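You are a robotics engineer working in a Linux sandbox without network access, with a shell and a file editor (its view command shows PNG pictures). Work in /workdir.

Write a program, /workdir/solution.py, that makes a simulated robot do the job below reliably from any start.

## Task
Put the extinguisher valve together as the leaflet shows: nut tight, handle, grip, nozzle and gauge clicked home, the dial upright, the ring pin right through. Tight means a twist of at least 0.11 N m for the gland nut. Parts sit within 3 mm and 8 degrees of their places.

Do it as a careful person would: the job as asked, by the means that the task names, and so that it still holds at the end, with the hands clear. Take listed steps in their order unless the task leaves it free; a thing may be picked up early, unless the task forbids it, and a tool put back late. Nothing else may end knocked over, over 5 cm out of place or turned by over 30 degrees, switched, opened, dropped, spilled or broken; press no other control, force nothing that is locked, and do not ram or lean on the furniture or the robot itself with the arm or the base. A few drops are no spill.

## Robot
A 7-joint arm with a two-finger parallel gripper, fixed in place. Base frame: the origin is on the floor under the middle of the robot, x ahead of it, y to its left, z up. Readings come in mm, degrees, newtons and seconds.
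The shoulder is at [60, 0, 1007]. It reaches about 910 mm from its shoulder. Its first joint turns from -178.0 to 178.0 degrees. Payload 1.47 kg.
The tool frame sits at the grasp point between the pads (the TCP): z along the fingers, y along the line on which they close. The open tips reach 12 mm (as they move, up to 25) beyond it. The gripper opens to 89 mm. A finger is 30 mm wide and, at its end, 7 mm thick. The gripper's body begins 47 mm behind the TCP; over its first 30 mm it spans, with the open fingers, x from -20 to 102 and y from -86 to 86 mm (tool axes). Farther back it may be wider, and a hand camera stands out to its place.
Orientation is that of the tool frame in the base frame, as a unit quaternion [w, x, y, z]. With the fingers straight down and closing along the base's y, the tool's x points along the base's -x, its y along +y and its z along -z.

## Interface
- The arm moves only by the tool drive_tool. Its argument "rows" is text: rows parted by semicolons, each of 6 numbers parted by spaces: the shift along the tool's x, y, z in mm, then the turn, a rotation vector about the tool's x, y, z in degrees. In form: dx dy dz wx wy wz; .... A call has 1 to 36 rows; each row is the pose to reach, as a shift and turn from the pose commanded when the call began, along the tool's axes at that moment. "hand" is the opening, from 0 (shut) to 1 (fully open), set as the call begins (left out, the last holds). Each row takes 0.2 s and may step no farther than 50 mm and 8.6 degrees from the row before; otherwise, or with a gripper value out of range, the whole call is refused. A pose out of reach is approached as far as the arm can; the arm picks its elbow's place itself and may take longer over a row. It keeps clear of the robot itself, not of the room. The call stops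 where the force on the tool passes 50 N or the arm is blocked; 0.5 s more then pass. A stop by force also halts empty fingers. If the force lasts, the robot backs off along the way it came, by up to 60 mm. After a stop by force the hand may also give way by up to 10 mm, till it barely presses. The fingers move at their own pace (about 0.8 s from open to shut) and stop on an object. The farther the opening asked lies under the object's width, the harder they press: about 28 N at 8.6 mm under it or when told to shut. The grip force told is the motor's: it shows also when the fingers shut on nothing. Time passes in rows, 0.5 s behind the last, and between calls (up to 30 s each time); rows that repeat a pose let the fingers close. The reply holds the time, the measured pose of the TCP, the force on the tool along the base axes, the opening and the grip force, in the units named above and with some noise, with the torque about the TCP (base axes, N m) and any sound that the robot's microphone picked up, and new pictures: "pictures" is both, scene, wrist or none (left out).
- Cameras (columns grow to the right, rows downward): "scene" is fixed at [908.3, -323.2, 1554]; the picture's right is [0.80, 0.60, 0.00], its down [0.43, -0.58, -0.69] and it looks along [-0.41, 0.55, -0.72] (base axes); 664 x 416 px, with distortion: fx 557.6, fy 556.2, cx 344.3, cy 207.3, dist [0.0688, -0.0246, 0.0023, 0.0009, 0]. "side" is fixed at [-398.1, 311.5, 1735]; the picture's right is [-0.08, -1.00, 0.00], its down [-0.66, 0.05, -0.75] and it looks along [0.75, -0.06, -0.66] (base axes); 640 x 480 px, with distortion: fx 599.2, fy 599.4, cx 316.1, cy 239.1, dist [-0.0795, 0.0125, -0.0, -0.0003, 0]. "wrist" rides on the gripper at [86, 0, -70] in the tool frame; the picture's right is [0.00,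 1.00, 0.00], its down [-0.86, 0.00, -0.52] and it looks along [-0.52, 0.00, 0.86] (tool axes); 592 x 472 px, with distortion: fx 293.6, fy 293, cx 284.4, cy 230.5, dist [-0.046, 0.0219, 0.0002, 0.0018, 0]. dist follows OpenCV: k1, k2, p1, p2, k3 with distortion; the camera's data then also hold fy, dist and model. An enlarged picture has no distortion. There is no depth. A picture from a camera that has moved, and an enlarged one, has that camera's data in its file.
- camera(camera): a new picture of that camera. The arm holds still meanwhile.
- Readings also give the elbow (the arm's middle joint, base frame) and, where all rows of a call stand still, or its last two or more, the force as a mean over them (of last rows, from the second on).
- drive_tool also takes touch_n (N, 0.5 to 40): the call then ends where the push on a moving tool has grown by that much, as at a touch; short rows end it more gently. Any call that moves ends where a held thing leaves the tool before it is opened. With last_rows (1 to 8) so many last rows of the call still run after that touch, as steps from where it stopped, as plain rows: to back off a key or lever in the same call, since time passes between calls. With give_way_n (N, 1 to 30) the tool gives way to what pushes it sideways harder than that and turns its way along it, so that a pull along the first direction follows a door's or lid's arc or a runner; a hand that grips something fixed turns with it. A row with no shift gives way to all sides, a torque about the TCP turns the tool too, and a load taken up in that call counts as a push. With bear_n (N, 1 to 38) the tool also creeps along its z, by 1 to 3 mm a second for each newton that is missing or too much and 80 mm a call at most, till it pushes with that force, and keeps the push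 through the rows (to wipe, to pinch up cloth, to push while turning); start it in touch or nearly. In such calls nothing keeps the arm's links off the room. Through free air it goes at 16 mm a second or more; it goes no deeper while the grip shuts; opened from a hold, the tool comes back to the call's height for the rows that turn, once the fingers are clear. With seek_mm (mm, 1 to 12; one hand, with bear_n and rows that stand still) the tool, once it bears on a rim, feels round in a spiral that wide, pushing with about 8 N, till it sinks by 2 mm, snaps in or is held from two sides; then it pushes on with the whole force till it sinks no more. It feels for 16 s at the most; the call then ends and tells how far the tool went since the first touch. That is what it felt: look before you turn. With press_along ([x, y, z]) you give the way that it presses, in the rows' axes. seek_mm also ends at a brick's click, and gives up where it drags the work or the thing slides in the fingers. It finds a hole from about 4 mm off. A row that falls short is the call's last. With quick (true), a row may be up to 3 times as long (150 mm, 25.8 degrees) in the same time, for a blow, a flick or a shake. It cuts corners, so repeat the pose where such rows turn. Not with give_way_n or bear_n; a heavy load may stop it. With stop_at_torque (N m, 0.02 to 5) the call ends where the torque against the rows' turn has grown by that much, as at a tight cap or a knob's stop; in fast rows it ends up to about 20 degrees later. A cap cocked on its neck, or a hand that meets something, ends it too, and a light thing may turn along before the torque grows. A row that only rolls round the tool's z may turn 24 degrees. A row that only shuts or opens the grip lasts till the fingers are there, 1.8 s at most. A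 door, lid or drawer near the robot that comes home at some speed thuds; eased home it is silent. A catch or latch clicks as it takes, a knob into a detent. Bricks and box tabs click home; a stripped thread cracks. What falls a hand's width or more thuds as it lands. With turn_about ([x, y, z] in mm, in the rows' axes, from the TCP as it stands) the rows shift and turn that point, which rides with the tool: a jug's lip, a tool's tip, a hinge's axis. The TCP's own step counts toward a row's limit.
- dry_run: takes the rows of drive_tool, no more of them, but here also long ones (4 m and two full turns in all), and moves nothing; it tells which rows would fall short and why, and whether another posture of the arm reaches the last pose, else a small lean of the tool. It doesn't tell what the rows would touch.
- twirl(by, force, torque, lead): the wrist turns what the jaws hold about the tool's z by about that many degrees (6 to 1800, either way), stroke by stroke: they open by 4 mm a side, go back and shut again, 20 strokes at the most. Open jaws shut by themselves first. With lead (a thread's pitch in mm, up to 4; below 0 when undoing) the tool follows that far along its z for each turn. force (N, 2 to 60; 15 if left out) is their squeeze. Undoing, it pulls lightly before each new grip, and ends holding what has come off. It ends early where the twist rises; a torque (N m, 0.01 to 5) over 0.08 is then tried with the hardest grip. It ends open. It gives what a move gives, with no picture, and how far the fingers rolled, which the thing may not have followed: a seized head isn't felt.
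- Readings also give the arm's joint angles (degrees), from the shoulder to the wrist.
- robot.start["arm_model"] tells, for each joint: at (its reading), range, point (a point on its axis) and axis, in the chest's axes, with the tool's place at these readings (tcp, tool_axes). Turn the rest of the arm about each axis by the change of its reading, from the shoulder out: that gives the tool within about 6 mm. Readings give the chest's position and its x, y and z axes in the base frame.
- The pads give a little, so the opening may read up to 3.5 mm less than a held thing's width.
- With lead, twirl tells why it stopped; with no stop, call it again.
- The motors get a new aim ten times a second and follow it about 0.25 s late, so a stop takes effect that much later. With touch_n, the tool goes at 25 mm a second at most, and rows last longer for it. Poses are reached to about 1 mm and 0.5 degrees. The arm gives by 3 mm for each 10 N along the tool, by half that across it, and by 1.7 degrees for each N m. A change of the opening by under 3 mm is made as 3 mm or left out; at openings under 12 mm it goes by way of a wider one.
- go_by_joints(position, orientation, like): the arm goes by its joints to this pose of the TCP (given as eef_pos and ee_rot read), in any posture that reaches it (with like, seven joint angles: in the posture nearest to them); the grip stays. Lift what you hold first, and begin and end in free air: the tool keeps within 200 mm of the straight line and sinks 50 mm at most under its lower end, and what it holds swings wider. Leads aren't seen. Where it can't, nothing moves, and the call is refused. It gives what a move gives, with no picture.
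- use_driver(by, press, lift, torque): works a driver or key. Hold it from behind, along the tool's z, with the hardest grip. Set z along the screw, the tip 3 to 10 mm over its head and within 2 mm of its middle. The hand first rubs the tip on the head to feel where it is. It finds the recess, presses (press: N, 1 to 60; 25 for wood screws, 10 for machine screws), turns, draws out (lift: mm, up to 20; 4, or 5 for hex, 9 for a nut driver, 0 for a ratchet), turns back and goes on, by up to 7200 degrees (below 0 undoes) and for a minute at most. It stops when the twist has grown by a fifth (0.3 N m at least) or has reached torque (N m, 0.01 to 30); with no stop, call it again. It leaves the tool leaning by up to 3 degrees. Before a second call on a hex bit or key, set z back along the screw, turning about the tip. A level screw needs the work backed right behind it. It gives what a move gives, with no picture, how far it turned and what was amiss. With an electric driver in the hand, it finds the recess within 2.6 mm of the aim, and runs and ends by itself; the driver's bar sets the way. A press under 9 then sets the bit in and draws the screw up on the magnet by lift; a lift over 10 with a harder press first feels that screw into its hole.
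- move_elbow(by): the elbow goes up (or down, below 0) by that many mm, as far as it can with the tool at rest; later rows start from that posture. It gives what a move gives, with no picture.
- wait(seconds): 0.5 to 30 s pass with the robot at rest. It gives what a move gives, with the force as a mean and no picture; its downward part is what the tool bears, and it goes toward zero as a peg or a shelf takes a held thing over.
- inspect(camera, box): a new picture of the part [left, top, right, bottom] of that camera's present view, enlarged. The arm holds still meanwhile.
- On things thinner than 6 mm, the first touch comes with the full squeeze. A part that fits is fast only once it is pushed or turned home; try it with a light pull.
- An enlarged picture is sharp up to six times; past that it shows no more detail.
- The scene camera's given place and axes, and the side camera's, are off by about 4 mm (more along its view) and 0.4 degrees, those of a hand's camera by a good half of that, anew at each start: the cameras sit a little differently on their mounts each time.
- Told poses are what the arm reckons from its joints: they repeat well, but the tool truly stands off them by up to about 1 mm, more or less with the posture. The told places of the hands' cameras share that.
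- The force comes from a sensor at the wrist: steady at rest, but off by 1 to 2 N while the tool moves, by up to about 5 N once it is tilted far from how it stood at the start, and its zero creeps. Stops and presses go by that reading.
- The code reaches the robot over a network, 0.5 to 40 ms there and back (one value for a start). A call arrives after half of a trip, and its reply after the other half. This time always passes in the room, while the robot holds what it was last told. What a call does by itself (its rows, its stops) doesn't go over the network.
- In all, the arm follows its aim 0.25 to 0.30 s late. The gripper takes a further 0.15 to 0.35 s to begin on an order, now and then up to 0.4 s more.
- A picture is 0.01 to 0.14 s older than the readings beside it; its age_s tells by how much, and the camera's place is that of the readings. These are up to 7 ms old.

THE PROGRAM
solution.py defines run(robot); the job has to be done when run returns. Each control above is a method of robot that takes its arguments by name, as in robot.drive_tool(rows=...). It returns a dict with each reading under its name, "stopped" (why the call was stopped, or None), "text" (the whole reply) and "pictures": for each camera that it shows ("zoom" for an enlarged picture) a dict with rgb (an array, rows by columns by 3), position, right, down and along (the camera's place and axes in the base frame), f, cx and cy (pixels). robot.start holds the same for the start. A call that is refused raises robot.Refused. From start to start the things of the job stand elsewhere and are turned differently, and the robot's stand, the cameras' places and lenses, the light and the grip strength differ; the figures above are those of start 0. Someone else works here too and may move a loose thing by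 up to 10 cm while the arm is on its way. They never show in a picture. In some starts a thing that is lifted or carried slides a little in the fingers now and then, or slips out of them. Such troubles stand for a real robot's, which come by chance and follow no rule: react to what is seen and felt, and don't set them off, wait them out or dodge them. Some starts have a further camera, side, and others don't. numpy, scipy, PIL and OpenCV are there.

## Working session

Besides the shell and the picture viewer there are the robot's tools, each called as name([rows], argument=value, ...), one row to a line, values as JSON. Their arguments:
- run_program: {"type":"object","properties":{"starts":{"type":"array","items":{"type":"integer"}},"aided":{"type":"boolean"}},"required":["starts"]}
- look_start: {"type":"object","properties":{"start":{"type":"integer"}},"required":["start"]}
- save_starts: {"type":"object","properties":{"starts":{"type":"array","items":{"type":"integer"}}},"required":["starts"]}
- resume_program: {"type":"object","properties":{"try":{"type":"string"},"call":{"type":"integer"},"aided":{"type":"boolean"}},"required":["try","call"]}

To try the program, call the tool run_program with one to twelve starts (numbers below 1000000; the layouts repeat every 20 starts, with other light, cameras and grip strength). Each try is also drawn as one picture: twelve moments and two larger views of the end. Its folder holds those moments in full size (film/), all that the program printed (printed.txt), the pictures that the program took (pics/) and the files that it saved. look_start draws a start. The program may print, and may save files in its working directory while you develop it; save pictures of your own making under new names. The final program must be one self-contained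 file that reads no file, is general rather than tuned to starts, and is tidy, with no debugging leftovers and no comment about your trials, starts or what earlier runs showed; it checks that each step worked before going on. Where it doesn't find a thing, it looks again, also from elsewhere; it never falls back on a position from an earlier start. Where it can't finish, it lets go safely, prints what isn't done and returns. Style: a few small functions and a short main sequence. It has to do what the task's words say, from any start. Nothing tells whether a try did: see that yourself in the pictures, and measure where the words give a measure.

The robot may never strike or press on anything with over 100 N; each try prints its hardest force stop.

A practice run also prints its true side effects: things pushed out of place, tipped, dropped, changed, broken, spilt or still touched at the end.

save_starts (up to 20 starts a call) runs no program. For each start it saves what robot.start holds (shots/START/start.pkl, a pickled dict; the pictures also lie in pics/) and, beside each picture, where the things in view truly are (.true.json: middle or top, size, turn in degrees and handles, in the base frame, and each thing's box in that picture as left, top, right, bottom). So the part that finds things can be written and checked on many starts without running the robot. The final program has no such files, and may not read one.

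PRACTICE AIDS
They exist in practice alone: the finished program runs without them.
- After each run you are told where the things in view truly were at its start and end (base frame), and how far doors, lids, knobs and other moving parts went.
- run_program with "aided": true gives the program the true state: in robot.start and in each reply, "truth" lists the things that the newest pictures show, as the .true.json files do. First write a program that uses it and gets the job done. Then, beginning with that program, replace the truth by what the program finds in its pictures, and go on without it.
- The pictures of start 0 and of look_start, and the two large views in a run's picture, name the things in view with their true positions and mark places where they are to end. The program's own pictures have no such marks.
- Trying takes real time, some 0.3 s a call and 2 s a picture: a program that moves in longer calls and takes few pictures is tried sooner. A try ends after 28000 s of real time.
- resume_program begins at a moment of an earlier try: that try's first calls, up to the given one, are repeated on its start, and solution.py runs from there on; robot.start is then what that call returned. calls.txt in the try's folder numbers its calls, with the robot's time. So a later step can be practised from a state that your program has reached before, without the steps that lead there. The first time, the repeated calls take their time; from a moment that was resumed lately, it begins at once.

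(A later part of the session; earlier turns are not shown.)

```bash
cd /workdir; cat src/1_geometry.py src/2_models.py
```

```text
"""Assemble the extinguisher valve in the leaflet's order.

Every thing is a small solid model, found by matching its edges in pictures of the wrist camera.
Grasps are chosen by checking the hand against those models and against the arm's reach.
Lengths are in mm, angles in degrees, poses are 4 x 4 matrices in the robot's base frame.
"""
from contextlib import suppress
from dataclasses import dataclass, replace
from functools import cached_property, lru_cache, partial
from itertools import chain, product

import cv2
import numpy as np
from scipy.spatial import ConvexHull
from scipy.spatial.transform import Rotation

X, Y, Z = np.eye(3)
SAME = np.eye(4)
COLOURS = ("blue", "red", "green", "gold", "grey", "dark", "bright", "wood")


class Trouble(Exception):
    """A step did not work out."""


class Lost(Trouble):
    """Trying the step again would not help."""


# ---------------------------------------------------------------- poses

def norm(v):
    return np.sqrt(np.square(v).sum(-1))


def unit(v):
    return np.asarray(v, float) / (norm(v)[..., None] + 1e-12)


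def pose(R=np.eye(3), p=(0, 0, 0)):
    T = np.eye(4)
    T[:3, :3], T[:3, 3] = R, p
    return T


def shift(v):
    return pose(p=v)


def nudge(d):
    """Pose from a shift and a rotation vector."""
    return pose(Rotation.from_rotvec(d[3:], degrees=True).as_matrix(), d[:3])


def twist(T):
    """Shift and rotation vector of a pose."""
    return np.r_[T[:3, 3], Rotation.from_matrix(T[:3, :3]).as_rotvec(degrees=True)]


def turn(axis, angle):
    return nudge(np.r_[0, 0, 0, unit(axis) * angle])


def frame(z, x, p=(0, 0, 0)):
    z = unit(z)
    y = unit(np.cross(z, x))
    return pose(np.column_stack([np.cross(y, z), y, z]), p)


def inv(T):
    return pose(T[:3, :3].T, -T[:3, :3].T @ T[:3, 3])


def apply(T, points):
    return np.asarray(points) @ T[:3, :3].T + T[:3, 3]


def heading(azimuth, elevation=0):
    a, e = np.radians([azimuth, elevation])
    return np.array([np.cos(a) * np.cos(e), np.sin(a) * np.cos(e), np.sin(e)])


def angle(a, b):
    return np.degrees(np.arccos(np.clip(np.dot(unit(a), unit(b)), -1, 1)))


def spins(step, end=360):
    return [turn(Z, a) for a in np.arange(0, end, step)]


def around(axis, count):
    F = frame(axis, np.eye(3)[np.argmin(np.abs(axis))])
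    a = (np.arange(count) + .5) * 2 * np.pi / count
    return np.outer(np.cos(a), F[:3, 0]) + np.outer(np.sin(a), F[:3, 1])


def grid(xs, ys, z=0.):
    return np.array([(x, y, z) for x in xs for y in ys], float)


# ---------------------------------------------------------------- solid models

def rect(x0, x1, y0, y1, bevel=0):
    if not bevel:
        return [(x0, y0), (x1, y0), (x1, y1), (x0, y1)]
    return [(x0 + bevel, y0), (x1 - bevel, y0), (x1, y0 + bevel), (x1, y1 - bevel),
            (x1 - bevel, y1), (x0 + bevel, y1), (x0, y1 - bevel), (x0, y0 + bevel)]


class Shape:
    """Convex solids with the edges and colours that a camera sees of them."""

    def __init__(self, pitch=1.5):
        self.pitch = pitch
        self.edges = np.zeros((0, 8))      # point, tangent, radius of a round outline, its slope
        self.cloud = np.zeros((0, 3))
        self.solids = []
        self.painted, self.colours = np.zeros((0, 3)), np.zeros(0, int)

    def add(self, points, tangent, radius=0., slope=0.):
        for side in (1, -1) if np.any(radius) else (1,):
            one = side * np.ones(len(points))
            rows = np.column_stack([points, np.broadcast_to(tangent, points.shape), one * radius, one * slope])
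            self.edges = np.vstack([self.edges, rows])

    def line(self, a, b, r0=0., r1=0.):
        a, b = np.array(a, float), np.array(b, float)
        count = int(norm(b - a) / self.pitch)
        t = (np.arange(count) + .5) / max(count, 1)
        self.add(a + np.outer(t, b - a), unit(b - a), r0 + t * (r1 - r0), (r1 - r0) / norm(b - a))
        return self

    def path(self, *points):
            self.line(a, b)
        return self

    def circle(self, centre, axis, radius, tube=0.):
        out = around(axis, max(12, int(2 * np.pi * radius / self.pitch)))
        self.add(centre + radius * out, np.cross(axis, out), tube)
        if tube:
            self.cloud = np.vstack([self.cloud] + [centre + radius * out + tube * d for d in (out, axis, -axis)])
        return self

    def solid(self, foot, top):
        planes = ConvexHull(np.vstack([foot, top])).equations
        self.solids.append(planes[np.unique(planes.round(3), axis=0, return_index=True)[1]])
        ends = [(c, np.roll(c, 1, 0)) for c in (foot, top)] + [(foot, top)]
        lines = [np.linspace(a, b, int(norm(b - a) / (2.5 * self.pitch)) + 1, endpoint=False)
                 for starts, stops in ends for a, b in zip(starts, stops)]
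        self.cloud = np.vstack([self.cloud] + lines)

    def prism(self, outline, low, high, axis=2):
        foot, top = (np.insert(np.array(outline, float), axis, v, axis=1) for v in (low, high))
        self.solid(foot, top)
        self.path(*foot, foot[0]).path(*top, top[0])
        for a, b in zip(foot, top):
            self.line(a, b)
        return self

    def cone(self, z0, r0, z1, r1, rims=(0, 1), origin=(0, 0, 0), axis=Z):
        ends = [(origin + axis * z0, r0), (origin + axis * z1, r1)]
        self.solid(*(c + r * around(axis, 14) for c, r in ends))
        self.line(ends[0][0], ends[1][0], r0, r1)
        for i in rims:
            self.circle(ends[i][0], axis, ends[i][1])
        return self

    def paint(self, colour, points):
        self.painted = np.vstack([self.painted, points])
        self.colours = np.r_[self.colours, [COLOURS.index(colour)] * len(points)]
        return self

    @cached_property
    def planes(self):
        most = max(map(len, self.solids))
        return np.array([np.resize(s, (most, 4)) for s in self.solids], np.float32).transpose(1, 0, 2)

    @cached_property
    def middle(self):
        return (self.cloud.min(0) + self.cloud.max(0)) / 2

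    @cached_property
    def radius(self):
        return norm(self.cloud - self.middle).max()

    def heights(self, points):
        """Height of each point over each face: faces x solids x points."""
        return self.planes[..., :3] @ points.T.astype(np.float32) + self.planes[..., 3:]

    def contains(self, points):
        return self.heights(points).max(0).min(0) < 0

    def distance(self, points, within):
        near = points[norm(points - self.middle) < self.radius + within]
        return min(within, self.heights(near).max(0).min()) if len(near) else within

    def hides(self, points, eye, shrink):
        start = self.heights(points) + shrink
        rate = self.heights(eye[None]) + shrink - start
        t = -start / np.where(np.abs(rate) < 1e-6, 1e-6, rate)
        enter = np.maximum(np.where(rate < 0, t, 0).max(0), 0)
        return (enter < np.where(rate >= 0, t, 1 - 18 / norm(eye - points)).min(0)).any(0)

    def outline(self, eye, most):
        edges = self.edges[np.linspace(0, len(self.edges) - 1, min(most, len(self.edges))).astype(int)]
        side = unit(np.cross(edges[:, 3:6], eye - edges[:, :3]))
        return edges[:, :3] + edges[:, 6:7] * side, edges[:, 3:6] + edges[:, 7:8] * side


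def bottom(shape, T):
    return (shape.cloud @ T[2, :3]).min() + T[2, 3]


def clearance(shape, T, others, within=30.):
    """Least gap between a placed shape and other placed shapes, if under `within`."""
    for other, U in others:
        D = inv(U) @ T
        if norm(apply(D, shape.middle) - other.middle) < shape.radius + other.radius + within:
            within = other.distance(apply(D, shape.cloud), within)
            within = shape.distance(apply(inv(D), other.cloud), within)
    return within


# ---------------------------------------------------------------- the hand and the things

FULL_OPENING = 89.
CAMERA = frame([-.5177, 0, .8555], Y, [86, 0, -70])


def tip_reach(opening):
    """How far the finger tips stand beyond the TCP: the fingers swing on links."""
    return np.sqrt(55 ** 2 - (opening / 2 - 8.8) ** 2) - 29.6


@lru_cache(None)
def hand_shape(opening):
    shape, tip, half, elbow = Shape(4), tip_reach(opening), opening / 2, 52 + .385 * opening
    for k in (1, -1):
        shape.prism(rect(k * half, k * (half + 7), tip - 20, tip), -15, 15, 0)
        link = [(half, tip - 20), (half + 13, tip - 20), (half + 20, tip - 42), (elbow, -38), (elbow, -62), (half, -62)]
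        shape.prism([(k * y, z) for y, z in link], -16, 16, 0)
    shape.pitch = 10
    shape.prism([(-20, -47), (20, -47), (38, -140), (-38, -140)], -52, 52, 1)
    shape.prism(rect(-62, -25, -130, -85), -20, 20, 1)
    shape.prism([(70, -79), (102, -60), (116, -85), (86, -104)], -18, 18, 1)
    shape.prism([(90, -85), (98, -95), (38, -135), (30, -125)], -6, 6, 1)
    return shape.prism(rect(-50, 50, -50, 50, 29), -290, -140)


def body_shape():
    """The valve body on its jig: x towards the nozzle's port, the gauge's port towards -y."""
    shape = Shape(3).prism(rect(-49.6, 49.6, -39.7, 39.7), 0, 9.8).prism(rect(-71.9, 71.9, -11.9, 11.9), 0, 3.7)
    shape.pitch = 2
    shape.cone(10, 19, 35, 19, [1]).cone(35, 15.5, 45, 15.5, []).prism(rect(-20, 20, -18, 18, 3), 45, 77)
    shape.prism(rect(-15, 15, -14, 14, 1.5), 76, 87.5).cone(87, 11, 98.3, 11, [1]).circle(98.6 * Z, Z, 8.4)
    for axis, face in ((X, 30), (-Y, 28)):
        shape.cone(17, 9.5, face - .3, 9.5, [1], 60 * Z, axis).circle(60 * Z + (face - 1.4) * axis, axis, 4.8)
    shape.paint("blue", grid((-42, -25, 25, 42), (-15, 0, 15, 32), 10)).paint("blue", grid((-54, 54), (-8, 8), 4))
    return shape.paint("gold", [(0, -17.5, 72), (19.5, 0, 72), (0, 17.5, 60), (-19.5, 0, 60), (13, 0, 88), (-13, 0, 88)])


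def holder_shape():
    """The parts' holder, with a peg at both ends because they are hard to tell apart."""
    shape = Shape(4).prism(rect(-55, 55, -85, 85, 4), 0, 17.8)
    for k in (1, -1):
        shape.solid(*((30 * k, 60 * k, z) + 4 * around(Z, 8) for z in (17, 25)))
    return shape.paint("dark", grid((-47, 0, 47), (-77, -30, 30, 77), 18))


def leaflet_shape():
    """The leaflet on its stand, from the middle of its lower edge backwards."""
    shape = Shape(10).path((-210, 60, 105), (-210, 0, 0), (210, 0, 0), (210, 60, 105))
    shape.solid(*(np.array([(x, 0, 0), (x, 200, 0), (x, 165, 275), (x, 150, 275)]) for x in (-212, 212)))
    shape.paint("bright", grid(range(-200, 201, 25), (3,), 7))
    return shape.paint("wood", grid(range(-200, 201, 50), (-10,))).paint("wood", grid((-222, 222), (-5, 0, 5)))


def spring_shape():
    shape = Shape(1).cone(.5, 6.9, 23.5, 6.9)
    return shape.paint("grey", [6.9 * d + z * Z for z in (5, 12, 19) for d in around(Z, 6)])


def stem_shape():
    shape = Shape(1).cone(0, 4, 9, 4, [0]).cone(9, 7.8, 12.4, 7.8).cone(12.4, 7.9, 16, 7.9, [1])
    shape.cone(16, 4, 42.7, 4, []).cone(42.7, 4, 44, 2.8, [1])
    return shape.paint("gold", [4 * d + z * Z for z in (22, 30, 38) for d in around(Z, 6)])


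def nut_shape():
    shape = Shape(1.2).cone(0, 13.3, 16, 13.3).circle(16 * Z, Z, 4.9).circle(0 * Z, Z, 10.8)
    return shape.paint("bright", 9 * around(Z, 8) + 16 * Z).paint("grey", 12 * around(Z, 8))


def bonnet_shape():
    """A part of the job next door that looks much like the nut."""
    shape = Shape(1.5).cone(0, 15.5, 18, 15.5).circle(18 * Z, Z, 4.2)
    return shape.paint("bright", 10 * around(Z, 8) + 18 * Z)


def handle_shape():
    shape = Shape(2).prism(rect(-20.9, 25, -18.6, 18.6), 0, 11.8).prism(rect(-89, -20.9, .5, 9.8), -9.4, 9.4, 1)
    cheek = [(-20.9, 11.8), (25, 11.8), (25, 48.3), (19.2, 54), (-15.1, 54), (-20.9, 48.3)]
    for k in (1, -1):
        shape.prism(cheek, 15.8 * k, 18.8 * k, 1).circle(np.array([-12, 18.8 * k, 42]), Y, 3)
        shape.paint("dark", [(x, 18.8 * k, z) for x in (-14, 2, 18) for z in (8, 28, 48)])
        shape.paint("dark", [(x, 9.4 * k, 5) for x in range(-84, -25, 11)])
    shape.paint("dark", grid(range(-84, -25, 11), (0,), 10))
    return shape.cone(-16, 3, 16, 3, [], (20, 0, 46.5), Y)


def grip_shape():
    side = [(-107, 0), (8.6, 0), (8.6, 12), (4.8, 15.8), (-39, 15.8), (-104.6, 9.3), (-107, 5)]
    shape = Shape(2).prism(side, -13.8, 13.8, 1)
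    for y in (-13.8, 13.8):
        shape.path((-3.6, y, 0), (-3.6, y, 3), (3.6, y, 3), (3.6, y, 0))
        shape.paint("red", [(x, y, 5) for x in range(-100, 0, 19)])
    for x in range(-100, 5, 20):
        shape.paint("red", grid((x,), (-9, 9), min(15.8, 19.7 + .1 * x))).paint("red", grid((x,), (-9, 9), 0))
    return shape


def pin_shape():
    shape = Shape(1.2).cone(0, 1.9, 45.3, 1.9, []).circle(59.5 * Z, Y, 12.8, 1.5)
    return shape.paint("gold", 12.8 * around(Y, 12) + 59.5 * Z)


def gauge_shape():
    """The dial faces +z, with the green field towards +y."""
    shape = Shape(1.2).cone(0, 4.5, 10, 4.5, [0]).cone(10, 15, 23.4, 15).cone(23.4, 15, 24.7, 13.8, [1])
    dial = 24.7 * Z
    shape.path(*(dial + 11.4 * heading(a) for a in np.linspace(20, 160, 19)))
    for a in (20, 66.7, 113.3):
        shape.line(dial + 2.5 * heading(a), dial + 11 * heading(a))
    for colour, a in (("gold", 43), ("green", 90), ("red", 137), ("bright", 225), ("bright", 315)):
        shape.paint(colour, [dial + 8 * heading(a - 7), dial + 8 * heading(a + 7)])
    return shape.paint("grey", 10 * around(Z, 6) + 10 * Z)


def nozzle_shape():
    shape = Shape(1.2).cone(0, 3.2, 1.2, 4.4, [0]).cone(1.2, 4.4, 9, 4.4, []).cone(9, 8, 19, 8, [0])
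    shape.cone(19, 8, 20.8, 6.8, []).cone(20.8, 6.8, 55.2, 11.5, [1])
    return shape.paint("dark", [r * d + z * Z for z, r in ((14, 8), (30, 8.1), (40, 9.4), (50, 10.8)) for d in around(Z, 7)])


BODY, HOLDER, LEAFLET = body_shape(), holder_shape(), leaflet_shape()
UPRIGHT = Shape(4).cone(10, 19, 45, 19).prism(rect(-20, 30, -28, 18, 5), 45, 77).cone(77, 16, 99, 11)
SOCKETS = grid((-30, 30), (-60, 0, 60))
```

```bash
cd /workdir; cat src/3_vision.py src/4_arm.py
```

```text
# ---------------------------------------------------------------- pictures

BINS = 8
WOOD = np.array([120, 100, 73])


def ramp(x, zero, one):
    return np.clip((x - zero) / (one - zero), 0, 1)


class View:
    """An undistorted picture with its camera's pose and whatever of the hand may hide things in it."""

    def __init__(self, picture, mount=SAME, screens=(), wood=WOOD):
        self.rgb, self.f, self.centre = picture["rgb"], picture["f"], np.array([picture["cx"], picture["cy"]])
        if "dist" in picture:
            K = np.array([[self.f, 0, self.centre[0]], [0, self.f, self.centre[1]], [0, 0, 1]])
            self.rgb = cv2.undistort(self.rgb, K, np.array(picture["dist"], float))
        self.told = frame(picture["along"], picture["right"], picture["position"])
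        self.T = self.told @ mount
        self.screens, self.wood = list(screens), wood
        self.size = np.array(self.rgb.shape[1::-1])
        self.cache = {}

    @property
    def eye(self):
        return self.T[:3, 3]

    @property
    def lens(self):
        return np.array([[self.f, 0, self.centre[0]], [0, self.f, self.centre[1]], [0, 0, 1]]) @ self.T[:3, :3].T

    def project(self, points):
        local = (points - self.eye) @ self.T[:3, :3]
        return self.centre + self.f * local[..., :2] / np.maximum(local[..., 2:], 1), local[..., 2]

    def covers(self, points, margin=3):
        uv = self.project(points)[0]
        return ((uv > margin) & (uv < self.size - 1 - margin)).all(-1)

    def sees(self, points, others=()):
        seen = self.covers(points)
        for shape, T in [*self.screens, *others]:
            seen[seen] = ~shape.hides(apply(inv(T), points[seen]), apply(inv(T), self.eye), -.7)
        return seen

    @cached_property
    def clear(self):
        """Map of the pixels that no screen takes up."""
        columns, rows = self.size // 8
        pixels = grid((np.arange(columns) + .5) * self.size[0] / columns, (np.arange(rows) + .5) * self.size[1] / rows, 1)
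        seen = self.sees(self.eye + 900 * pixels @ np.linalg.inv(self.lens).T).reshape(columns, rows).T
        return cv2.resize(np.float32(seen), self.size, interpolation=cv2.INTER_NEAREST)

    def read(self, image, points):
        """The image's values at the points, and 0 beyond its borders."""
        u, v = np.rint(self.project(points)[0]).astype(int).T
        return image[np.clip(v, 0, self.size[1] - 1), np.clip(u, 0, self.size[0] - 1)] * self.covers(points)

    def on_plane(self, uv, z):
        ray = self.T[:3, :3] @ np.r_[(uv - self.centre) / self.f, 1]
        return self.eye + ray * (z - self.eye[2]) / ray[2]

    def smooth(self, sigma):
        sigma = max(1., round(2 * sigma) / 2)
        if sigma not in self.cache:
            self.cache[sigma] = cv2.GaussianBlur(np.sqrt(self.rgb + np.float32(8)), (0, 0), sigma)
        return self.cache[sigma]

    def sample(self, uv, sigma):
        uv = uv.astype(np.float32)
        return cv2.remap(self.smooth(sigma), uv[..., 0], uv[..., 1], cv2.INTER_LINEAR, borderMode=cv2.BORDER_REPLICATE)

    @cached_property
    def colours(self):
        """How much each pixel looks like each of COLOURS, judged against the bench's wood."""
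        r, g, b = np.log((self.smooth(1) ** 2 - 6) / (self.wood + 2)).transpose(2, 0, 1)
        blue, red, gold = ramp(b - r, .72, .92), ramp(r - g, .25, .55), ramp(g - b, .15, .4)
        grey = ramp(b - r, .25, .42) * (1 - blue)
        wood = ramp(b - r, .32, .2) * (1 - red) * (1 - gold)
        return np.array([blue, red, ramp(g - r, .35, .6) * ramp(g - b, -.3, -.1), gold * (1 - red), grey,
                         grey * ramp(g, -.1, -.35), grey * ramp(g, -.35, -.1), wood], np.float32)

    def evidence(self, slack):
        """Maps of how near an edge of each direction lies, followed by the colour maps."""
        key = "slack", max(1, round(slack))
        if key not in self.cache:
            image = self.smooth(slack / 3)
            gx, gy = (cv2.Sobel(image, -1, *d) * max(1, slack / 3) / 8 for d in ((1, 0), (0, 1)))
            strength = np.sqrt((gx * gx + gy * gy).sum(2))
            direction = np.arctan2(2 * (gx * gy).sum(2), (gx * gx - gy * gy).sum(2))
            disc = cv2.getStructuringElement(cv2.MORPH_ELLIPSE, (2 * (key[1] // 2) + 1,) * 2)
            maps = [ramp(strength, .05, .25) * ramp(np.cos(direction - 2 * np.pi * k / BINS), .5, .9) for k in range(BINS)]
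            maps = np.array([cv2.GaussianBlur(cv2.dilate(m.astype(np.float32), disc), (0, 0), slack / 3) for m in maps])
            colours = [cv2.dilate(m, disc) for m in self.colours]
            self.cache[key] = np.concatenate([maps - .5 * np.roll(maps, BINS // 2, 0), colours])
        return self.cache[key]


def visible_edges(shape, T, view, most=2000):
    """Points of the edges that the shape turns to the camera, and the edges' normals in the picture."""
    eye = apply(inv(T), view.eye)
    points, tangents = shape.outline(eye, most)
    front = ~shape.hides(points, eye, .3)
    points, tangents = apply(T, points[front]), tangents[front] @ T[:3, :3].T
    uv, depth = view.project(points)
    along = view.project(points + tangents)[0] - uv
    keep = norm(along) * depth / view.f > .25
    return points[keep], unit(along[keep])[:, ::-1] * [1, -1]


def match_edges(shape, T, view, reach, others):
    """For each visible edge point: its place, its plane's normal, the way to the picture's edge, that edge's strength."""
    points, normals = visible_edges(shape, T, view)
    seen = view.sees(points, others)
    points, normals = points[seen], normals[seen]
    if not len(points):
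        return points, points, np.zeros(0), np.zeros(0)
    uv, depth = view.project(points)
    scale = view.f / np.median(depth)
    step = max(reach * scale, 2.5) / 8
    line = uv[:, None] + step * np.arange(-10, 11)[:, None] * normals[:, None]
    aside = max(1.5, .35 * scale) * normals[:, None, ::-1] * [1, -1]
    profile = sum(view.sample(line + k * aside, .7 * step) for k in (-1, 0, 1)) / 3
    slope = norm(profile[:, 2:] - profile[:, :-2]) * max(1, .7 * step) / (2 * step)
    before, here, after = slope[:, :-2], slope[:, 1:-1], slope[:, 2:]
    peaks = (here > before) & (here >= after)
    best = (peaks * np.sqrt(here) * np.exp(-.7 * (np.arange(-8, 9) / 8) ** 2)).argmax(1)
    a, b, c, found = (v[np.arange(len(best)), best] for v in (before, here, after, peaks))
    offset = step * (best - 8 + np.clip(.5 * (a - c) / np.minimum(a - 2 * b + c, -1e-6), -.5, .5))
    planes = np.column_stack([normals, -(normals * (uv - view.centre)).sum(1) / view.f]) @ view.T[:3, :3].T
    return points, planes, offset * depth / view.f, found * ramp(b, .04, .24)


def motion_rows(points, planes, F):
    """How the points move along the plane normals under small shifts and turns of frame F."""
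    n = planes @ F[:3, :3]
    return np.hstack([n, np.radians(np.cross(apply(inv(F), points), n))])


def fit(shape, T, views, play, others=(), axes=None, reaches=(2.5, 1.7, 1.2, .8, .5, .5), mount_play=None, tolerance=.4):
    """Refine a pose by its edges; `play` is its uncertainty along and about `axes` (else the base's, at its middle).

    With `mount_play` the views' common camera mount is refined too. Returns the pose and the share of edges found.
    """
    F = shift(apply(T, shape.middle)) if axes is None else axes
    prior = np.diag(.5 / np.maximum(np.r_[play, mount_play or [0] * 6], 1e-3)) ** 2
    start, mounts, x = T, [v.T for v in views], np.zeros(12)
    for reach in reaches:
        matches = [match_edges(shape, T, v, reach, others) for v in views]
        J = np.vstack([np.hstack([motion_rows(*m[:2], F), -motion_rows(*m[:2], v.T)]) for m, v in zip(matches, views)])
        offset, strength = (np.concatenate([m[i] for m in matches]) for i in (2, 3))
        share = np.concatenate([np.full(len(m[2]), 16 / max(len(m[2]), 40)) for m in matches])
        step = np.zeros(12)
        for _ in range(6):
            weight = share * strength / (1 + ((offset - J @ step) / (reach / 3)) ** 2)
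            step = np.linalg.solve(J.T * weight @ J + prior, J.T @ (weight * offset) - prior @ x)
        x += step
        T = F @ nudge(x[:6]) @ inv(F) @ start
        for view, mount in zip(views, mounts):
            view.T = mount @ nudge(x[6:]) if mount_play else mount
    return T, (strength * (np.abs(offset - J @ step) < tolerance)).sum() / max(len(offset), 20)


def edge_marks(shape, T, view):
    """Edge points of a placed shape, and the evidence map in which each should score."""
    points, normals = visible_edges(shape, T, view, 150)
    return points, np.round(np.arctan2(normals[:, 1], normals[:, 0]) * BINS / np.pi).astype(int) % BINS


def colour_marks(shape, T, view):
    front = ~shape.hides(shape.painted, apply(inv(T), view.eye), .6)
    return apply(T, shape.painted[front]), BINS + shape.colours[front]


def support(marks, shape, T, spots, views, slack):
    """How well the views bear out the marks of the shape at pose T, shifted to each of some close-lying spots."""
    middle, total, weight = spots.mean(0), np.zeros(len(spots)), np.zeros(len(spots))
    for view in views:
        points, kinds = marks(shape, shift(middle) @ T, view)
        if len(points):
            maps = view.evidence(slack * view.f / norm(middle + T[:3, 3] - view.eye))
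            rays, moves = (np.float32(view.lens @ p.T) for p in (points - view.eye, spots - middle))
            u, v, w = rays[:, None] + moves[..., None]
            u, v = u / w, v / w
            inside = cv2.remap(view.clear, u, v, cv2.INTER_NEAREST)
            values = cv2.remap(maps.reshape(-1, view.size[0]), u, v + np.float32(kinds * view.size[1]), cv2.INTER_NEAREST)
            total += (values * inside).mean(1)
            weight += inside.mean(1)
    return total / np.maximum(weight + .03, .8)


def scores(shape, T, spots, views, slack):
    """Edges and colours together; the edges are tried only where the colours fit."""
    marks = support(colour_marks, shape, T, spots, views, slack) / 3
    likely = marks > .15
    if likely.any():
        marks[likely] += support(edge_marks, shape, T, spots[likely], views, slack) * 2 / 3
    return marks


def search(shape, poses, spots, views, slack, count=4):
    """The best few distinct placements among the poses shifted to the spots, as (score, pose)."""
    if not len(spots):
        return []
    found = []
    tiles = np.unique(np.floor((spots[:, :2] - spots[:, :2].min(0)) / 80), axis=0, return_inverse=True)[1].ravel()
    for near in (spots[tiles == tile] for tile in range(tiles.max() + 1)):
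        middle = near.mean(0) + 15 * Z
        facing = sorted(views, key=lambda v: angle(middle - v.eye, v.T[:3, 2]) + 40 * (1 - v.read(v.clear, near + 15 * Z).mean()))
        for T in poses:
            marks = scores(shape, T, near, facing[:3 + int(shape.radius > 200)], slack)
            found += [(marks[i], shift(near[i]) @ T) for i in np.argsort(-marks)[:6] if marks[i] > .3]
    best = []
    for mark, T in sorted(found, key=lambda f: -f[0]):
        if all(norm(apply(T, shape.middle) - apply(U, shape.middle)) > 15 for _, U in best):
            best.append((mark, T))
            if len(best) == count:
                break
    return best


# ---------------------------------------------------------------- the arm

class Chain:
    """The arm's kinematics, for many postures at once."""

    def __init__(self, start):
        model, chest = start["arm_model"], pose(np.array(start["chest axes"]).T, start["chest position"])
        self.zero, (self.low, self.high) = np.array(model["at"]), np.array(model["range"]).T
        self.points, self.axes = apply(chest, model["point"]), unit(model["axis"]) @ chest[:3, :3].T
        self.tool = chest @ pose(np.array(model["tool_axes"]).T, model["tcp"])
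        self.shoulder = self.points[0]

    def forward(self, q):
        """Tool poses, and a point and the direction of each joint's axis."""
        T, (points, axes) = np.tile(SAME, (len(q), 1, 1)), np.zeros((2, len(q), 7, 3))
        turns = Rotation.from_rotvec(((q - self.zero)[..., None] * self.axes).reshape(-1, 3), degrees=True)
        for i, R in enumerate(turns.as_matrix().reshape(-1, 7, 3, 3).swapaxes(0, 1)):
            axes[:, i], points[:, i] = T[:, :3, :3] @ self.axes[i], T[:, :3, :3] @ self.points[i] + T[:, :3, 3]
            T[:, :3, :3] = T[:, :3, :3] @ R
            T[:, :3, 3] = points[:, i] - T[:, :3, :3] @ self.points[i]
        return T @ self.tool, points, axes

    def solve(self, goals, q, rounds=30, wrap=False):
        """Postures near q that reach the goals, and whether each does."""
        goals, q = np.array(goals), np.array(np.broadcast_to(q, (len(goals), 7)), float)
        for _ in range(rounds):
            T, points, axes = self.forward(q)
            off = Rotation.from_matrix(goals[:, :3, :3] @ T[:, :3, :3].swapaxes(1, 2)).as_rotvec()
            error = np.hstack([(goals[:, :3, 3] - T[:, :3, 3]) / 300, off])
            J = np.concatenate([np.cross(axes, T[:, None, :3, 3] - points) / 300, axes], 2)
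            step = np.degrees(J @ np.linalg.solve(J.swapaxes(1, 2) @ J + 1e-3 * np.eye(6), error[..., None]))[..., 0]
            q += step * np.minimum(1, 25 / (np.abs(step).max(1, keepdims=True) + 1e-9))
            if wrap:
                q[:, 6] = (q[:, 6] + 180) % 360 - 180
            q = np.clip(q, self.low, self.high)
        return q, np.abs(error).max(1) < 2e-3

    def strain(self, q, table):
        """Cost of postures: infinite at the joints' ends, with a low arm or close to the robot's own column."""
        T, points, _ = self.forward(q)
        room = np.minimum(q - self.low, self.high - q).min(1)
        hand = [T[:, :3, 3], points[:, 4], T[:, :3, :3] @ CAMERA[:3, 3] + T[:, :3, 3], T[:, :3, 3] - 260 * T[:, :3, 2]]
        column = np.min([norm((p - self.shoulder)[:, :2]) for p in hand], 0)
        cost = (q[:, 2] / 70) ** 2 + (q[:, 4] / 120) ** 2 + 2 * ramp(room, 35, 8) + 2 * ramp(q[:, 3], 65, 35)
        high = (points[:, 3, 2] > self.shoulder[2]) & (points[:, 4:, 2].min(1) > table + 85)
        good = high & (room > 8) & (q[:, 3] > 35) & (q[:, 3] < 166) & (column > 165)
        return np.where(good, cost + 2 * ramp(column, 240, 165), np.inf)

    def postures(self, goals, table):
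        """The easiest posture for each goal, and its strain."""
        goals = np.array(goals)
        wrist = goals[:, :3, 3] - 250 * goals[:, :3, 2] - self.shoulder
        seeds = np.array([(0, 15, 0, 100, 0, 60, 0), (0, 15, 0, 100, 70, 50, -90), (0, 15, 0, 100, -70, 50, 90),
                          (0, 15, 0, 120, 0, -20, 170)], float)[:, None].repeat(len(goals), 1)
        seeds[..., 0] = np.degrees(np.arctan2(wrist[:, 1], wrist[:, 0]))
        q, reached = self.solve(np.tile(goals, (len(seeds), 1, 1)), seeds.reshape(-1, 7), wrap=True)
        strain = np.where(reached, self.strain(q, table), np.inf).reshape(len(seeds), -1)
        best = strain.argmin(0), np.arange(len(goals))
        return q.reshape(seeds.shape)[best], strain[best]


class Arm:
    """The robot's controls in terms of base-frame poses."""

    def __init__(self, robot):
        self.robot, self.reading, self.chain = robot, robot.start, Chain(robot.start)
        self.aim, self.mount, self.wood, self.heard = self.T, SAME, WOOD, ""
        self.lens = self.call("camera", camera="wrist")["pictures"]["wrist"]

    @property
    def T(self):
        return pose(Rotation.from_quat(np.roll(self.reading["ee_rot"], -1)).as_matrix(), self.reading["eef_pos"])

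    @property
    def q(self):
        return np.array(self.reading["joint angles"])

    @property
    def opening(self):
        return self.reading["gripper_width"]

    @property
    def force(self):
        return np.array(self.reading.get("mean force", self.reading["force"]))

    def call(self, control, **arguments):
        try:
            reply = getattr(self.robot, control)(**arguments)
        except self.robot.Refused as refusal:
            raise Trouble(f"{control} was refused: {refusal}") from None
        self.heard += str(reply.get("heard", ""))
        if "gripper_width" in reply:
            self.reading = reply
        return reply

    def line(self, T, step=40., rest=0, opening=None, **options):
        """Go straight to T in rows of at most `step`, then stand for `rest` rows. True if nothing stopped it."""
        way = twist(inv(self.aim) @ T)
        count = max(1, int(np.ceil(max(norm(way[:3]) / step, norm(way[3:]) / min(8, step)))))
        if count + rest > 36:
            halfway = self.aim @ nudge(way / 2)
            return self.line(halfway, step, 0, opening, **options) and self.line(T, step, rest, **options)
        rows = ";".join(" ".join(f"{v:.3f}" for v in way * min(1, (i + 1) / count)) for i in range(count + rest))
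        if opening is not None:
            options["hand"] = float(np.clip(opening / FULL_OPENING, 0, 1))
        stopped = self.call("drive_tool", rows=rows, **options)["stopped"]
        self.aim = self.T if stopped else T
        return not stopped

    def fingers(self, opening):
        self.line(self.aim, opening=opening)

    def swing(self, T, q):
        """Go by the joints to pose T in posture q."""
        orientation = np.roll(Rotation.from_matrix(T[:3, :3]).as_quat(), 1)
        self.call("go_by_joints", position=T[:3, 3].tolist(), orientation=orientation.tolist(), like=q.tolist())
        self.aim = self.T

    def picture(self, point, radius):
        """An enlarged wrist picture that takes in a ball about the point."""
        local = apply(inv(self.T @ CAMERA @ self.mount), point)
        size = np.array(self.lens["rgb"].shape[1::-1])
        half = size * np.clip(self.lens["f"] * radius / max(local[2], 1) / size[1], 1 / 12, .49)
        middle = np.array([self.lens["cx"], self.lens["cy"]]) + self.lens["f"] * local[:2] / max(local[2], 1)
        middle = np.clip(middle, half, size - half)
        reply = self.call("inspect", camera="wrist", box=[int(v) for v in np.r_[middle - half, middle + half]])
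        return View(reply["pictures"]["zoom"], self.mount, [(hand_shape(round(self.opening)), self.T)], self.wood)
```

```bash
cd /workdir; cat src/5_parts.py src/6_cell.py src/7_find.py
```

```text
# ---------------------------------------------------------------- the parts

@dataclass(eq=False)
class Hold:
    grasp: np.ndarray       # the tool's pose in the part's frame
    width: float
    cost: float
    seats: bool             # firm enough to put the part home with


def pinches(patch, close, ahead, width, leans, least, seats=True, cost=0.):
    """Holds on a patch of a part's middle plane: one list, best first, for each direction of the hand."""
    groups = []
    for lean, side in product(leans, (1, -1)):
        z = apply(turn(close, lean), ahead)
        F = frame(z, side * np.cross(close, z), np.mean(patch, 0))
        x, _, depth = apply(inv(F), patch).T
        holds = []
        for dx, dz in product(range(-21, 22, 3), np.arange(depth.min() + 1, depth.max() + 6, 1.5)):
            cover = ramp(15 - np.abs(x - dx), .5, 4) * ramp(dz - depth, 0, 4) * (dz - depth < 28)
            if cover.mean() >= least:
                off_centre = (np.average(x, weights=cover) - dx) / 20
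                holds.append(Hold(F @ shift([dx, 0, dz - tip_reach(width)]), width,
                                  cost + 3 * (1 - cover.mean()) + (lean / 45) ** 2 + off_centre ** 2, seats))
        groups.append(sorted(holds, key=lambda h: h.cost))
    return [group for group in groups if group]


def axis_patch(low, high):
    return np.outer(np.linspace(low, high, 12), Z)


@dataclass(eq=False)
class Part:
    name: str
    shape: Shape
    colour: str             # its colour at the anchor point
    anchor: np.ndarray
    rests: list             # the ways in which it can lie, handiest first
    symmetries: list
    holds: list = None
    seat: np.ndarray = None     # where the hand brings it, in the valve's frame
    way: np.ndarray = None      # the direction in which it goes there
    lead: float = 0.            # the length of that way
    push: float = 0.            # the most force that it gets
    sunk: float = None      # its height when it stands in the holder
    clicks: bool = False
    pose: np.ndarray = None
    rest: int = 0
    home: bool = False
    guesses: tuple = ()

    def __post_init__(self):
        self.rests = [shift(-apply(R, self.anchor) * [1, 1, 0] - bottom(self.shape, R) * Z) @ R for R in self.rests]

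    def placements(self, rest):
        """A rest at enough turns about the upright to be recognised at any."""
        if len(self.symmetries) > 2 and abs(rest[2, 2]) > .99:
            return [rest]
        return [S @ rest for S in spins(360 / np.ceil(max(16, .9 * self.shape.radius)))]


BONNET = Part("bonnet", bonnet_shape(), "grey", 15 * Z, [SAME], spins(90))


def make_parts():
    """The parts in the leaflet's order."""
    round_, half, steep = spins(15), spins(180), (0, 15, 30, 38, 45, 52, 60)
    both = sorted({k * a for a in steep for k in (1, -1)})
    tip, sides = partial(turn, Y), [turn(X, 90), turn(X, -90)]
    front, ring = pose(np.column_stack([X, Z, -Y])), 59.5 * Z
    spring = Part("spring", spring_shape(), "grey", 12 * Z, [SAME, tip(90)],
                  round_ + [shift(24 * Z) @ tip(180) @ S for S in round_],
                  pinches(axis_patch(12, 23.5), Y, -Z, 14, steep, .3), shift(88 * Z), -Z, 20, 3, sunk=17.8)
    stem = Part("stem", stem_shape(), "gold", 20 * Z, [SAME, tip(98)], round_,
                pinches(axis_patch(27, 42), Y, -Z, 8, steep, .45), shift(79 * Z), -Z, 28, 4, sunk=8.8)
    nut = Part("gland nut", nut_shape(), "grey", 13 * Z, [SAME, tip(90), tip(180)], round_,
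               pinches(axis_patch(3, 15.5), Y, -Z, 27, steep, .4) + pinches(axis_patch(.5, 13), Y, Z, 27, steep, .4, False),
               shift(95 * Z), -Z, 35, 6)
    handle = Part("handle", handle_shape(), "dark", np.array([2, 0, 20.]), [SAME, *sides, tip(90), tip(211), tip(180)], [SAME],
                  pinches([(x, 0, z) for x in (-6, 2, 10) for z in range(28, 51, 4)], Y, -Z, 37.6, both, .6)
                  + pinches([(2, 0, 22), (2, 0, 30)], Y, -X, 37.6, both, .9, False, 1)
                  + [g for k in (1, -1) for g in pinches([(2, 17.3 * k, z) for z in range(24, 48, 3)], X, -Z, 45.7,
                                                         [-k * a for a in (35, 42, 48, 54)], .5, False)],
                  shift(77 * Z), -Z, 54, 42, clicks=True)
    grip = Part("grip", grip_shape(), "red", np.array([-45, 0, 8.]), [SAME, *sides, tip(175)], [SAME],
                pinches([(x, 0, z) for x in range(-20, 5, 4) for z in (11, 13, 15)], Y, -Z, 27.8, both, .3),
                shift([20, 0, 124]), -Z, 16, 42, clicks=True)
    pin = Part("ring pin", pin_shape(), "gold", ring + 12.8 * Z, [turn(X, 90)], half,
               pinches(ring + 12.8 * around(Y, 20), Y, -Z, 4, both, .45)
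               + pinches([ring], X, -Y, 28.6, (-30, -15, 0, 15, 30), .2, cost=2),
               shift([-11.9, 25.4, 119]) @ front, Y, 51, 12, sunk=3)
    gauge = Part("gauge", gauge_shape(), "grey", 17 * Z,
                 [SAME, *(tip(a) @ S for a in (90, 47) for S in spins(90)), tip(180)], [SAME],
                 [g for S in round_ for g in pinches(axis_patch(12, 23), S[:3, 1], -Z, 30, steep, .55)]
                 + [g for S in spins(45) for g in pinches(axis_patch(10.5, 21), S[:3, 1], Z, 30, (38, 45, 52), .4, False)],
                 shift([0, -18, 60]) @ front, Y, 18, 42, sunk=9.6, clicks=True)
    nozzle = Part("nozzle", nozzle_shape(), "dark", 38 * Z, [tip(85.7), tip(180)], round_,
                  pinches(axis_patch(11, 19), Y, -Z, 16, (30, 38, 45, 52, 60, 70, 80, 90), .35),
                  shift([21, 0, 60]) @ tip(90), -X, 17, 42, sunk=8.8, clicks=True)
    return [spring, stem, nut, handle, grip, pin, gauge, nozzle]


# ---------------------------------------------------------------- moving among the things

BENCH_HEIGHT = 750.


def between(T, U, count):
    way = twist(inv(T) @ U)
    return [T @ nudge(way * k / count) for k in range(1, count + 1)]


class Cell(Arm):
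    """The arm together with what is known of the bench around it."""

    def __init__(self, robot):
        super().__init__(robot)
        self.valve = shift(BENCH_HEIGHT * Z)
        self.fixtures, self.strangers, self.outline, self.parts = [], [], None, make_parts()
        self.held, self.in_hand = None, SAME

    @property
    def table(self):
        return self.valve[2, 3]

    def on_bench(self, points, margin):
        return (points[:, :2] @ self.outline[:, :2].T + self.outline[:, 2]).max(1) < -margin

    def things(self, *without):
        placed = [(p.shape, p.pose) for p in self.parts if p.pose is not None and p not in (self.held, *without)]
        return self.fixtures + self.strangers + placed

    def screened(self, views):
        """The views, with the valve marked as hiding what lies behind it."""
        for view in views:
            view.screens += [(UPRIGHT, self.valve)] + [(p.shape, p.pose) for p in self.parts if p.home]
        return views

    def moving(self, T):
        return [(hand_shape(round(self.opening)), T)] + ([(self.held.shape, T @ self.in_hand)] if self.held else [])

    def lowest(self, T):
        return min(bottom(*thing) for thing in self.moving(T)) - self.table

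    def gap(self, T, within):
        return min(clearance(*thing, self.things(), within) for thing in self.moving(T))

    def raised(self, T, q, height):
        """A pose and posture above T at the given height, drawn in or pushed out as far as the reach needs."""
        rise, inward = height - self.lowest(T), unit((self.chain.shoulder - T[:3, 3]) * [1, 1, 0])
        if rise <= 0:
            return T, q
        goals = [shift(rise * Z + pull * inward) @ T for pull in (0, 30, -40, 70, -80, 120, 190)]
        postures, reached = self.chain.solve(goals, q)
        least = self.gap(T, 8) - 1.5
        for i in np.argsort(np.isinf(self.chain.strain(postures, self.table)), kind="stable"):
            if reached[i] and all(self.gap(U, 8) > least for U in between(T, goals[i], 8)):
                return goals[i], postures[i]
        return None

    def travel(self, T, q):
        """Go up, over by the joints and down to pose T in posture q, as low as is safe."""
        for height in (105, 150, 200, 260, 340):
            start, end = self.raised(self.aim, self.q, height), self.raised(T, q, height)
            if not (start and end):
                continue
            postures = np.linspace(start[1], end[1], 25)
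            poses = self.chain.forward(postures)[0]
            least = min(self.gap(start[0], 30) - 8, self.gap(end[0], 30) - 8)
            if all(self.lowest(U) > 85 and self.gap(U, 30) > max(least, 3) for U in poses):
                break
        else:
            raise Trouble("no free way was found")
        if start[0] is not self.aim:
            self.glide(start[0])
        hops = int(np.clip(np.ceil(np.abs(start[1] - end[1])[:6].max() / 70), 1, 4))
        for k in range(24 // hops, 24, 24 // hops):
            self.swing(poses[k], postures[k])
        self.swing(*end)
        if end[0] is not T:
            self.glide(T)

    def glide(self, T):
        if not self.line(T, 30) or norm(self.T[:3, 3] - T[:3, 3]) > 5:
            self.aim = self.T
            raise Trouble("the hand was held up on its way")

    def look(self, point, radius, side=0, elevation=55, distance=200, subject=None):
        """A picture of the point from about `side` degrees off the direction in which the robot stands."""
        toward = self.chain.shoulder - point
        azimuth = np.degrees(np.arctan2(toward[1], toward[0])) + side
        changes = np.array(list(product((0, -25, 25, -50, 50), (0, -14, 14, 28), range(0, 360, 45))))
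        ways = [heading(azimuth + a, min(elevation + e, 88)) for a, e, _ in changes]
        goals = [frame(-way, np.cross(Z, way), point + distance * way) @ turn(Z, roll) @ inv(CAMERA @ self.mount)
                 for way, roll in zip(ways, changes[:, 2])]
        postures, strain = self.chain.postures(goals, self.table)
        cost = strain + (changes[:, 0] / 25) ** 2 + (changes[:, 1] / 18) ** 2 + norm(postures - self.q) / 150
        for i in np.argsort(cost)[:np.isfinite(cost).sum()]:
            eye = point + distance * ways[i]
            hidden = subject and any(shape.hides(apply(inv(U), point[None]), apply(inv(U), eye), -6)[0]
                                     for shape, U in self.things(subject))
            if not hidden and self.lowest(goals[i]) > 50 and self.gap(goals[i], 25) >= 25:
                with suppress(Trouble):
                    self.travel(goals[i], postures[i])
                    return self.picture(point, radius)
        if distance > 450:
            raise Trouble("no place to look from was found")
        return self.look(point, radius, side, elevation, distance + 70, subject)


# ---------------------------------------------------------------- finding the things

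WORK_PLACE = grid(range(-345, 440, 3), range(-230, 210, 3))


def sight_valve(cell, view):
    """Placements of the valve's jig at the blue patches of a picture, as (score, pose)."""
    mask = cv2.morphologyEx((view.colours[0] > .5).astype(np.uint8), cv2.MORPH_CLOSE, np.ones((5, 5)))
    _, _, sizes, centres = cv2.connectedComponentsWithStats(mask)
    found = []
    for size, centre in zip(sizes[1:, 4], centres[1:]):
        spot = view.on_plane(centre, cell.table + 10) - 10 * Z
        area = size * (norm(spot - view.eye) / view.f) ** 2 / max(.2, unit(view.eye - spot)[2])
        if 1500 < area < 20000 and norm((spot - cell.chain.shoulder)[:2]) < 1000:
            facing = [S for S in spins(10) if S[:3, 1] @ (spot - cell.chain.shoulder) > 0]
            found += search(BODY, facing, spot + grid(*[range(-24, 25, 3)] * 2), [view], 4, 1)
    return found


def valve_sightings(cell):
    """Likely poses of the valve: from the fixed cameras first, then from the wrist on a round over the bench."""
    fixed = [View(p) for name, p in cell.robot.start["pictures"].items() if name != "wrist"]
    rounds = ([cell.look((cell.chain.shoulder + 520 * heading(a)) * [1, 1, 0] + cell.table * Z, 600, 0, 65, 500)]
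              for a in (15, -35, 65, -80, 110))
    for views in chain([fixed], rounds):
        found = sorted((f for view in views for f in sight_valve(cell, view)), key=lambda f: -f[0])
        yield from (T for score, T in found[:2] if score > .55)


def find_valve(cell):
    """Find the valve body, and measure on it how the wrist camera sits on its mount."""
    for T in valve_sightings(cell):
        cell.fixtures = [(BODY, T), (LEAFLET, T @ shift(150 * Y))]
        views = [cell.look(apply(T, 45 * Z), 110, 0, 70, 320)]
        pixels = views[0].rgb.reshape(-1, 3)
        cell.wood = views[0].wood = np.median(pixels[pixels[:, 0] > 1.2 * pixels[:, 2]], 0)
        turns = [pose(T[:3, :3]) @ turn(Z, a) for a in range(-12, 13, 3)]
        T = search(BODY, turns, T[:3, 3] + grid(*[range(-20, 21, 2)] * 2), views, 2.5, 1)[0][1]
        views += [cell.look(apply(T, 50 * Z), 80, *way) for way in ((-75, 45, 230), (0, 80, 210), (75, 45, 230), (0, 42, 220))]
        T, score = fit(BODY, T, views, (6, 6, 10, .02, .02, 4), mount_play=(3, 3, 5, .4, .4, .4),
                       reaches=(6, 5, 4, 3, 2.5, 2, 1.5, 1.2, .8, .6, .5))
        if score > .35:
            cell.valve, cell.mount = T, inv(views[0].told) @ views[0].T
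            cell.fixtures = [(BODY, T), (LEAFLET, T @ shift(150 * Y))]
            return score
    raise Trouble("the valve body was not found")


def survey(cell, side):
    """Pictures of the whole work place, from two directions."""
    tiles = apply(cell.valve, grid((-200, 30, 260), (-105, 80)))
    return cell.screened([cell.look(tile, 150, side + k, 58, 400) for k in (-35, 35) for tile in tiles])


def coloured(views, colour, points):
    """For each point, the share of the pictures that show the colour there."""
    votes, count = np.zeros(len(points)), np.zeros(len(points))
    for view in views:
        seen = view.read(view.clear, points)
        votes += seen * view.read(view.evidence(5)[BINS + COLOURS.index(colour)], points)
        count += seen
    return votes / np.maximum(count, 1)


def find_fixtures(cell, views):
    """The leaflet, the parts' holder and the outline of the bench."""
    area, facing = apply(cell.valve, WORK_PLACE), pose(cell.valve[:3, :3])
    spots = apply(cell.valve, grid(range(-150, 151, 5), range(125, 230, 4)))
    spots = spots[(coloured(views, "bright", spots + apply(facing, (0, 4, 9))) > .5)
                  & (coloured(views, "wood", spots - apply(facing, 9 * Y)) > .5)]
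    leaflet = search(LEAFLET, [facing @ turn(Z, a) for a in np.arange(-21, 21, 1.2)], spots, views, 4, 1)
    spots = area[coloured(views, "dark", area + 18 * Z) > .5]
    spots = spots[np.mean([coloured(views, "dark", spots + 18 * Z + 48 * d) for d in around(Z, 12)], 0) > .75]
    holder = search(HOLDER, spins(3, 180), spots, views, 3.5, 1)
    if leaflet and leaflet[0][0] > .45:
        cell.fixtures[1] = LEAFLET, leaflet[0][1]
    if holder and holder[0][0] > .45:
        cell.fixtures.append((HOLDER, fit(HOLDER, holder[0][1], views, (4, 4, .5, 0, 0, 3), reaches=(4, 3, 2, 1.5, 1))[0]))
    cell.outline = ConvexHull(area[coloured(views, "wood", area) > .9][:, :2]).equations


def floor_spots(cell):
    """Points of the work place, each at the height of what is there to lie on."""
    spots = apply(cell.valve, WORK_PLACE)
    spots = spots[cell.on_bench(spots, -10)]
    for shape, T in cell.fixtures:
        local = apply(inv(T), spots)
        if shape is LEAFLET:
            spots = spots[~shape.contains(local + 3 * Z)]
        else:
            level = 17.8 if shape is HOLDER else 9.8
            spots[shape.contains(local + (level - 1) * Z), 2] += level
    return spots


@dataclass(eq=False)
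class Sighting:
    part: Part
    pose: np.ndarray
    rest: int
    score: float = 0.

    @property
    def middle(self):
        return apply(self.pose, self.part.shape.middle)


def refine(sighting, views, slack, loose=False):
    """The sighting fitted closely and rated. A loose fit lets the part lean."""
    shape = sighting.part.shape
    T, edges = fit(shape, sighting.pose, views, (3, 3, 3, 6, 6, 6) if loose else (3, 3, .6, 0, 0, 8), tolerance=slack / 4)
    colours = support(colour_marks, shape, pose(T[:3, :3]), T[None, :3, 3], views, slack / 2)[0]
    return replace(sighting, pose=T, score=.65 * edges + .35 * colours - .03 * min(sighting.rest, 2) - .04 * loose)


def sightings(cell, part, views, slack, near=None):
    """Likely placements of a part, anywhere or near a point."""
    spots, found = floor_spots(cell), []
    sockets = [apply(T, SOCKETS) for shape, T in cell.fixtures if shape is HOLDER and part.sunk]
    trials = [(number, rest, spots, apply(rest, part.anchor)) for number, rest in enumerate(part.rests)]
    trials += [(0, SAME, np.vstack([s + grid((-3, 0, 3), (-3, 0, 3), part.sunk) for s in sockets[0]]), None)] if sockets else []
    for number, rest, spots, anchor in trials:
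        if near is not None:
            spots = spots[norm((spots - near)[:, :2]) < part.shape.radius + 15]
        if anchor is not None:
            spots = spots[coloured(views, part.colour, spots + anchor) > .55]
        found += [Sighting(part, T, number, score) for score, T in search(part.shape, part.placements(rest), spots, views, slack)]
    found = [refine(f, views, slack) for f in sorted(found, key=lambda f: -f.score)[:12] if f.score > .4]
    return found + [refine(f, views, slack, True) for f in sorted(found, key=lambda f: -f.score)[:2]]


def recognise(cell, views, slack, near=None):
    """Sightings of all loose things, best first; where several claim one place, the best has it."""
    kinds = [p for p in cell.parts if not p.home] + [BONNET]
    kept = []
    for f in sorted((f for part in kinds for f in sightings(cell, part, views, slack, near)), key=lambda f: -f.score):
        if f.score > .4 and clearance(f.part.shape, f.pose, [(k.part.shape, k.pose) for k in kept], 0) > -2.5:
            kept.append(f)
    return kept


def take_stock(cell, views):
    found = recognise(cell, views, 3)
    cell.strangers = [(BONNET.shape, f.pose) for f in found if f.part is BONNET and f.score > .6]
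    for part in cell.parts:
        if not part.home:
            part.guesses = [f for f in found if f.part is part][:3]
            part.pose = part.guesses[0].pose if part.guesses else None


def examine(cell, part, T):
    """Look closely at where the part should be, and take over its exact pose if it is there."""
    middle, radius = apply(T, part.shape.middle), part.shape.radius
    views = [cell.look(middle, 1.15 * radius + 22, side, 52, 190 + radius, part) for side in (-50, 50)]
    found = [f for f in recognise(cell, cell.screened(views), 2.4, middle) if f.part is part and f.score > .55]
    if found:
        part.pose, part.rest = found[0].pose, found[0].rest
    return bool(found)


def locate(cell, part):
    """Find the part exactly; if it is not where it was last seen, survey the bench again from other sides."""
    if part.pose is not None and examine(cell, part, part.pose):
        return
    for side in (0, 40, -40):
        take_stock(cell, survey(cell, side))
        if any(examine(cell, part, guess.pose) for guess in part.guesses):
            return
    part.pose = None
    raise Lost(f"the {part.name} was not found")
```

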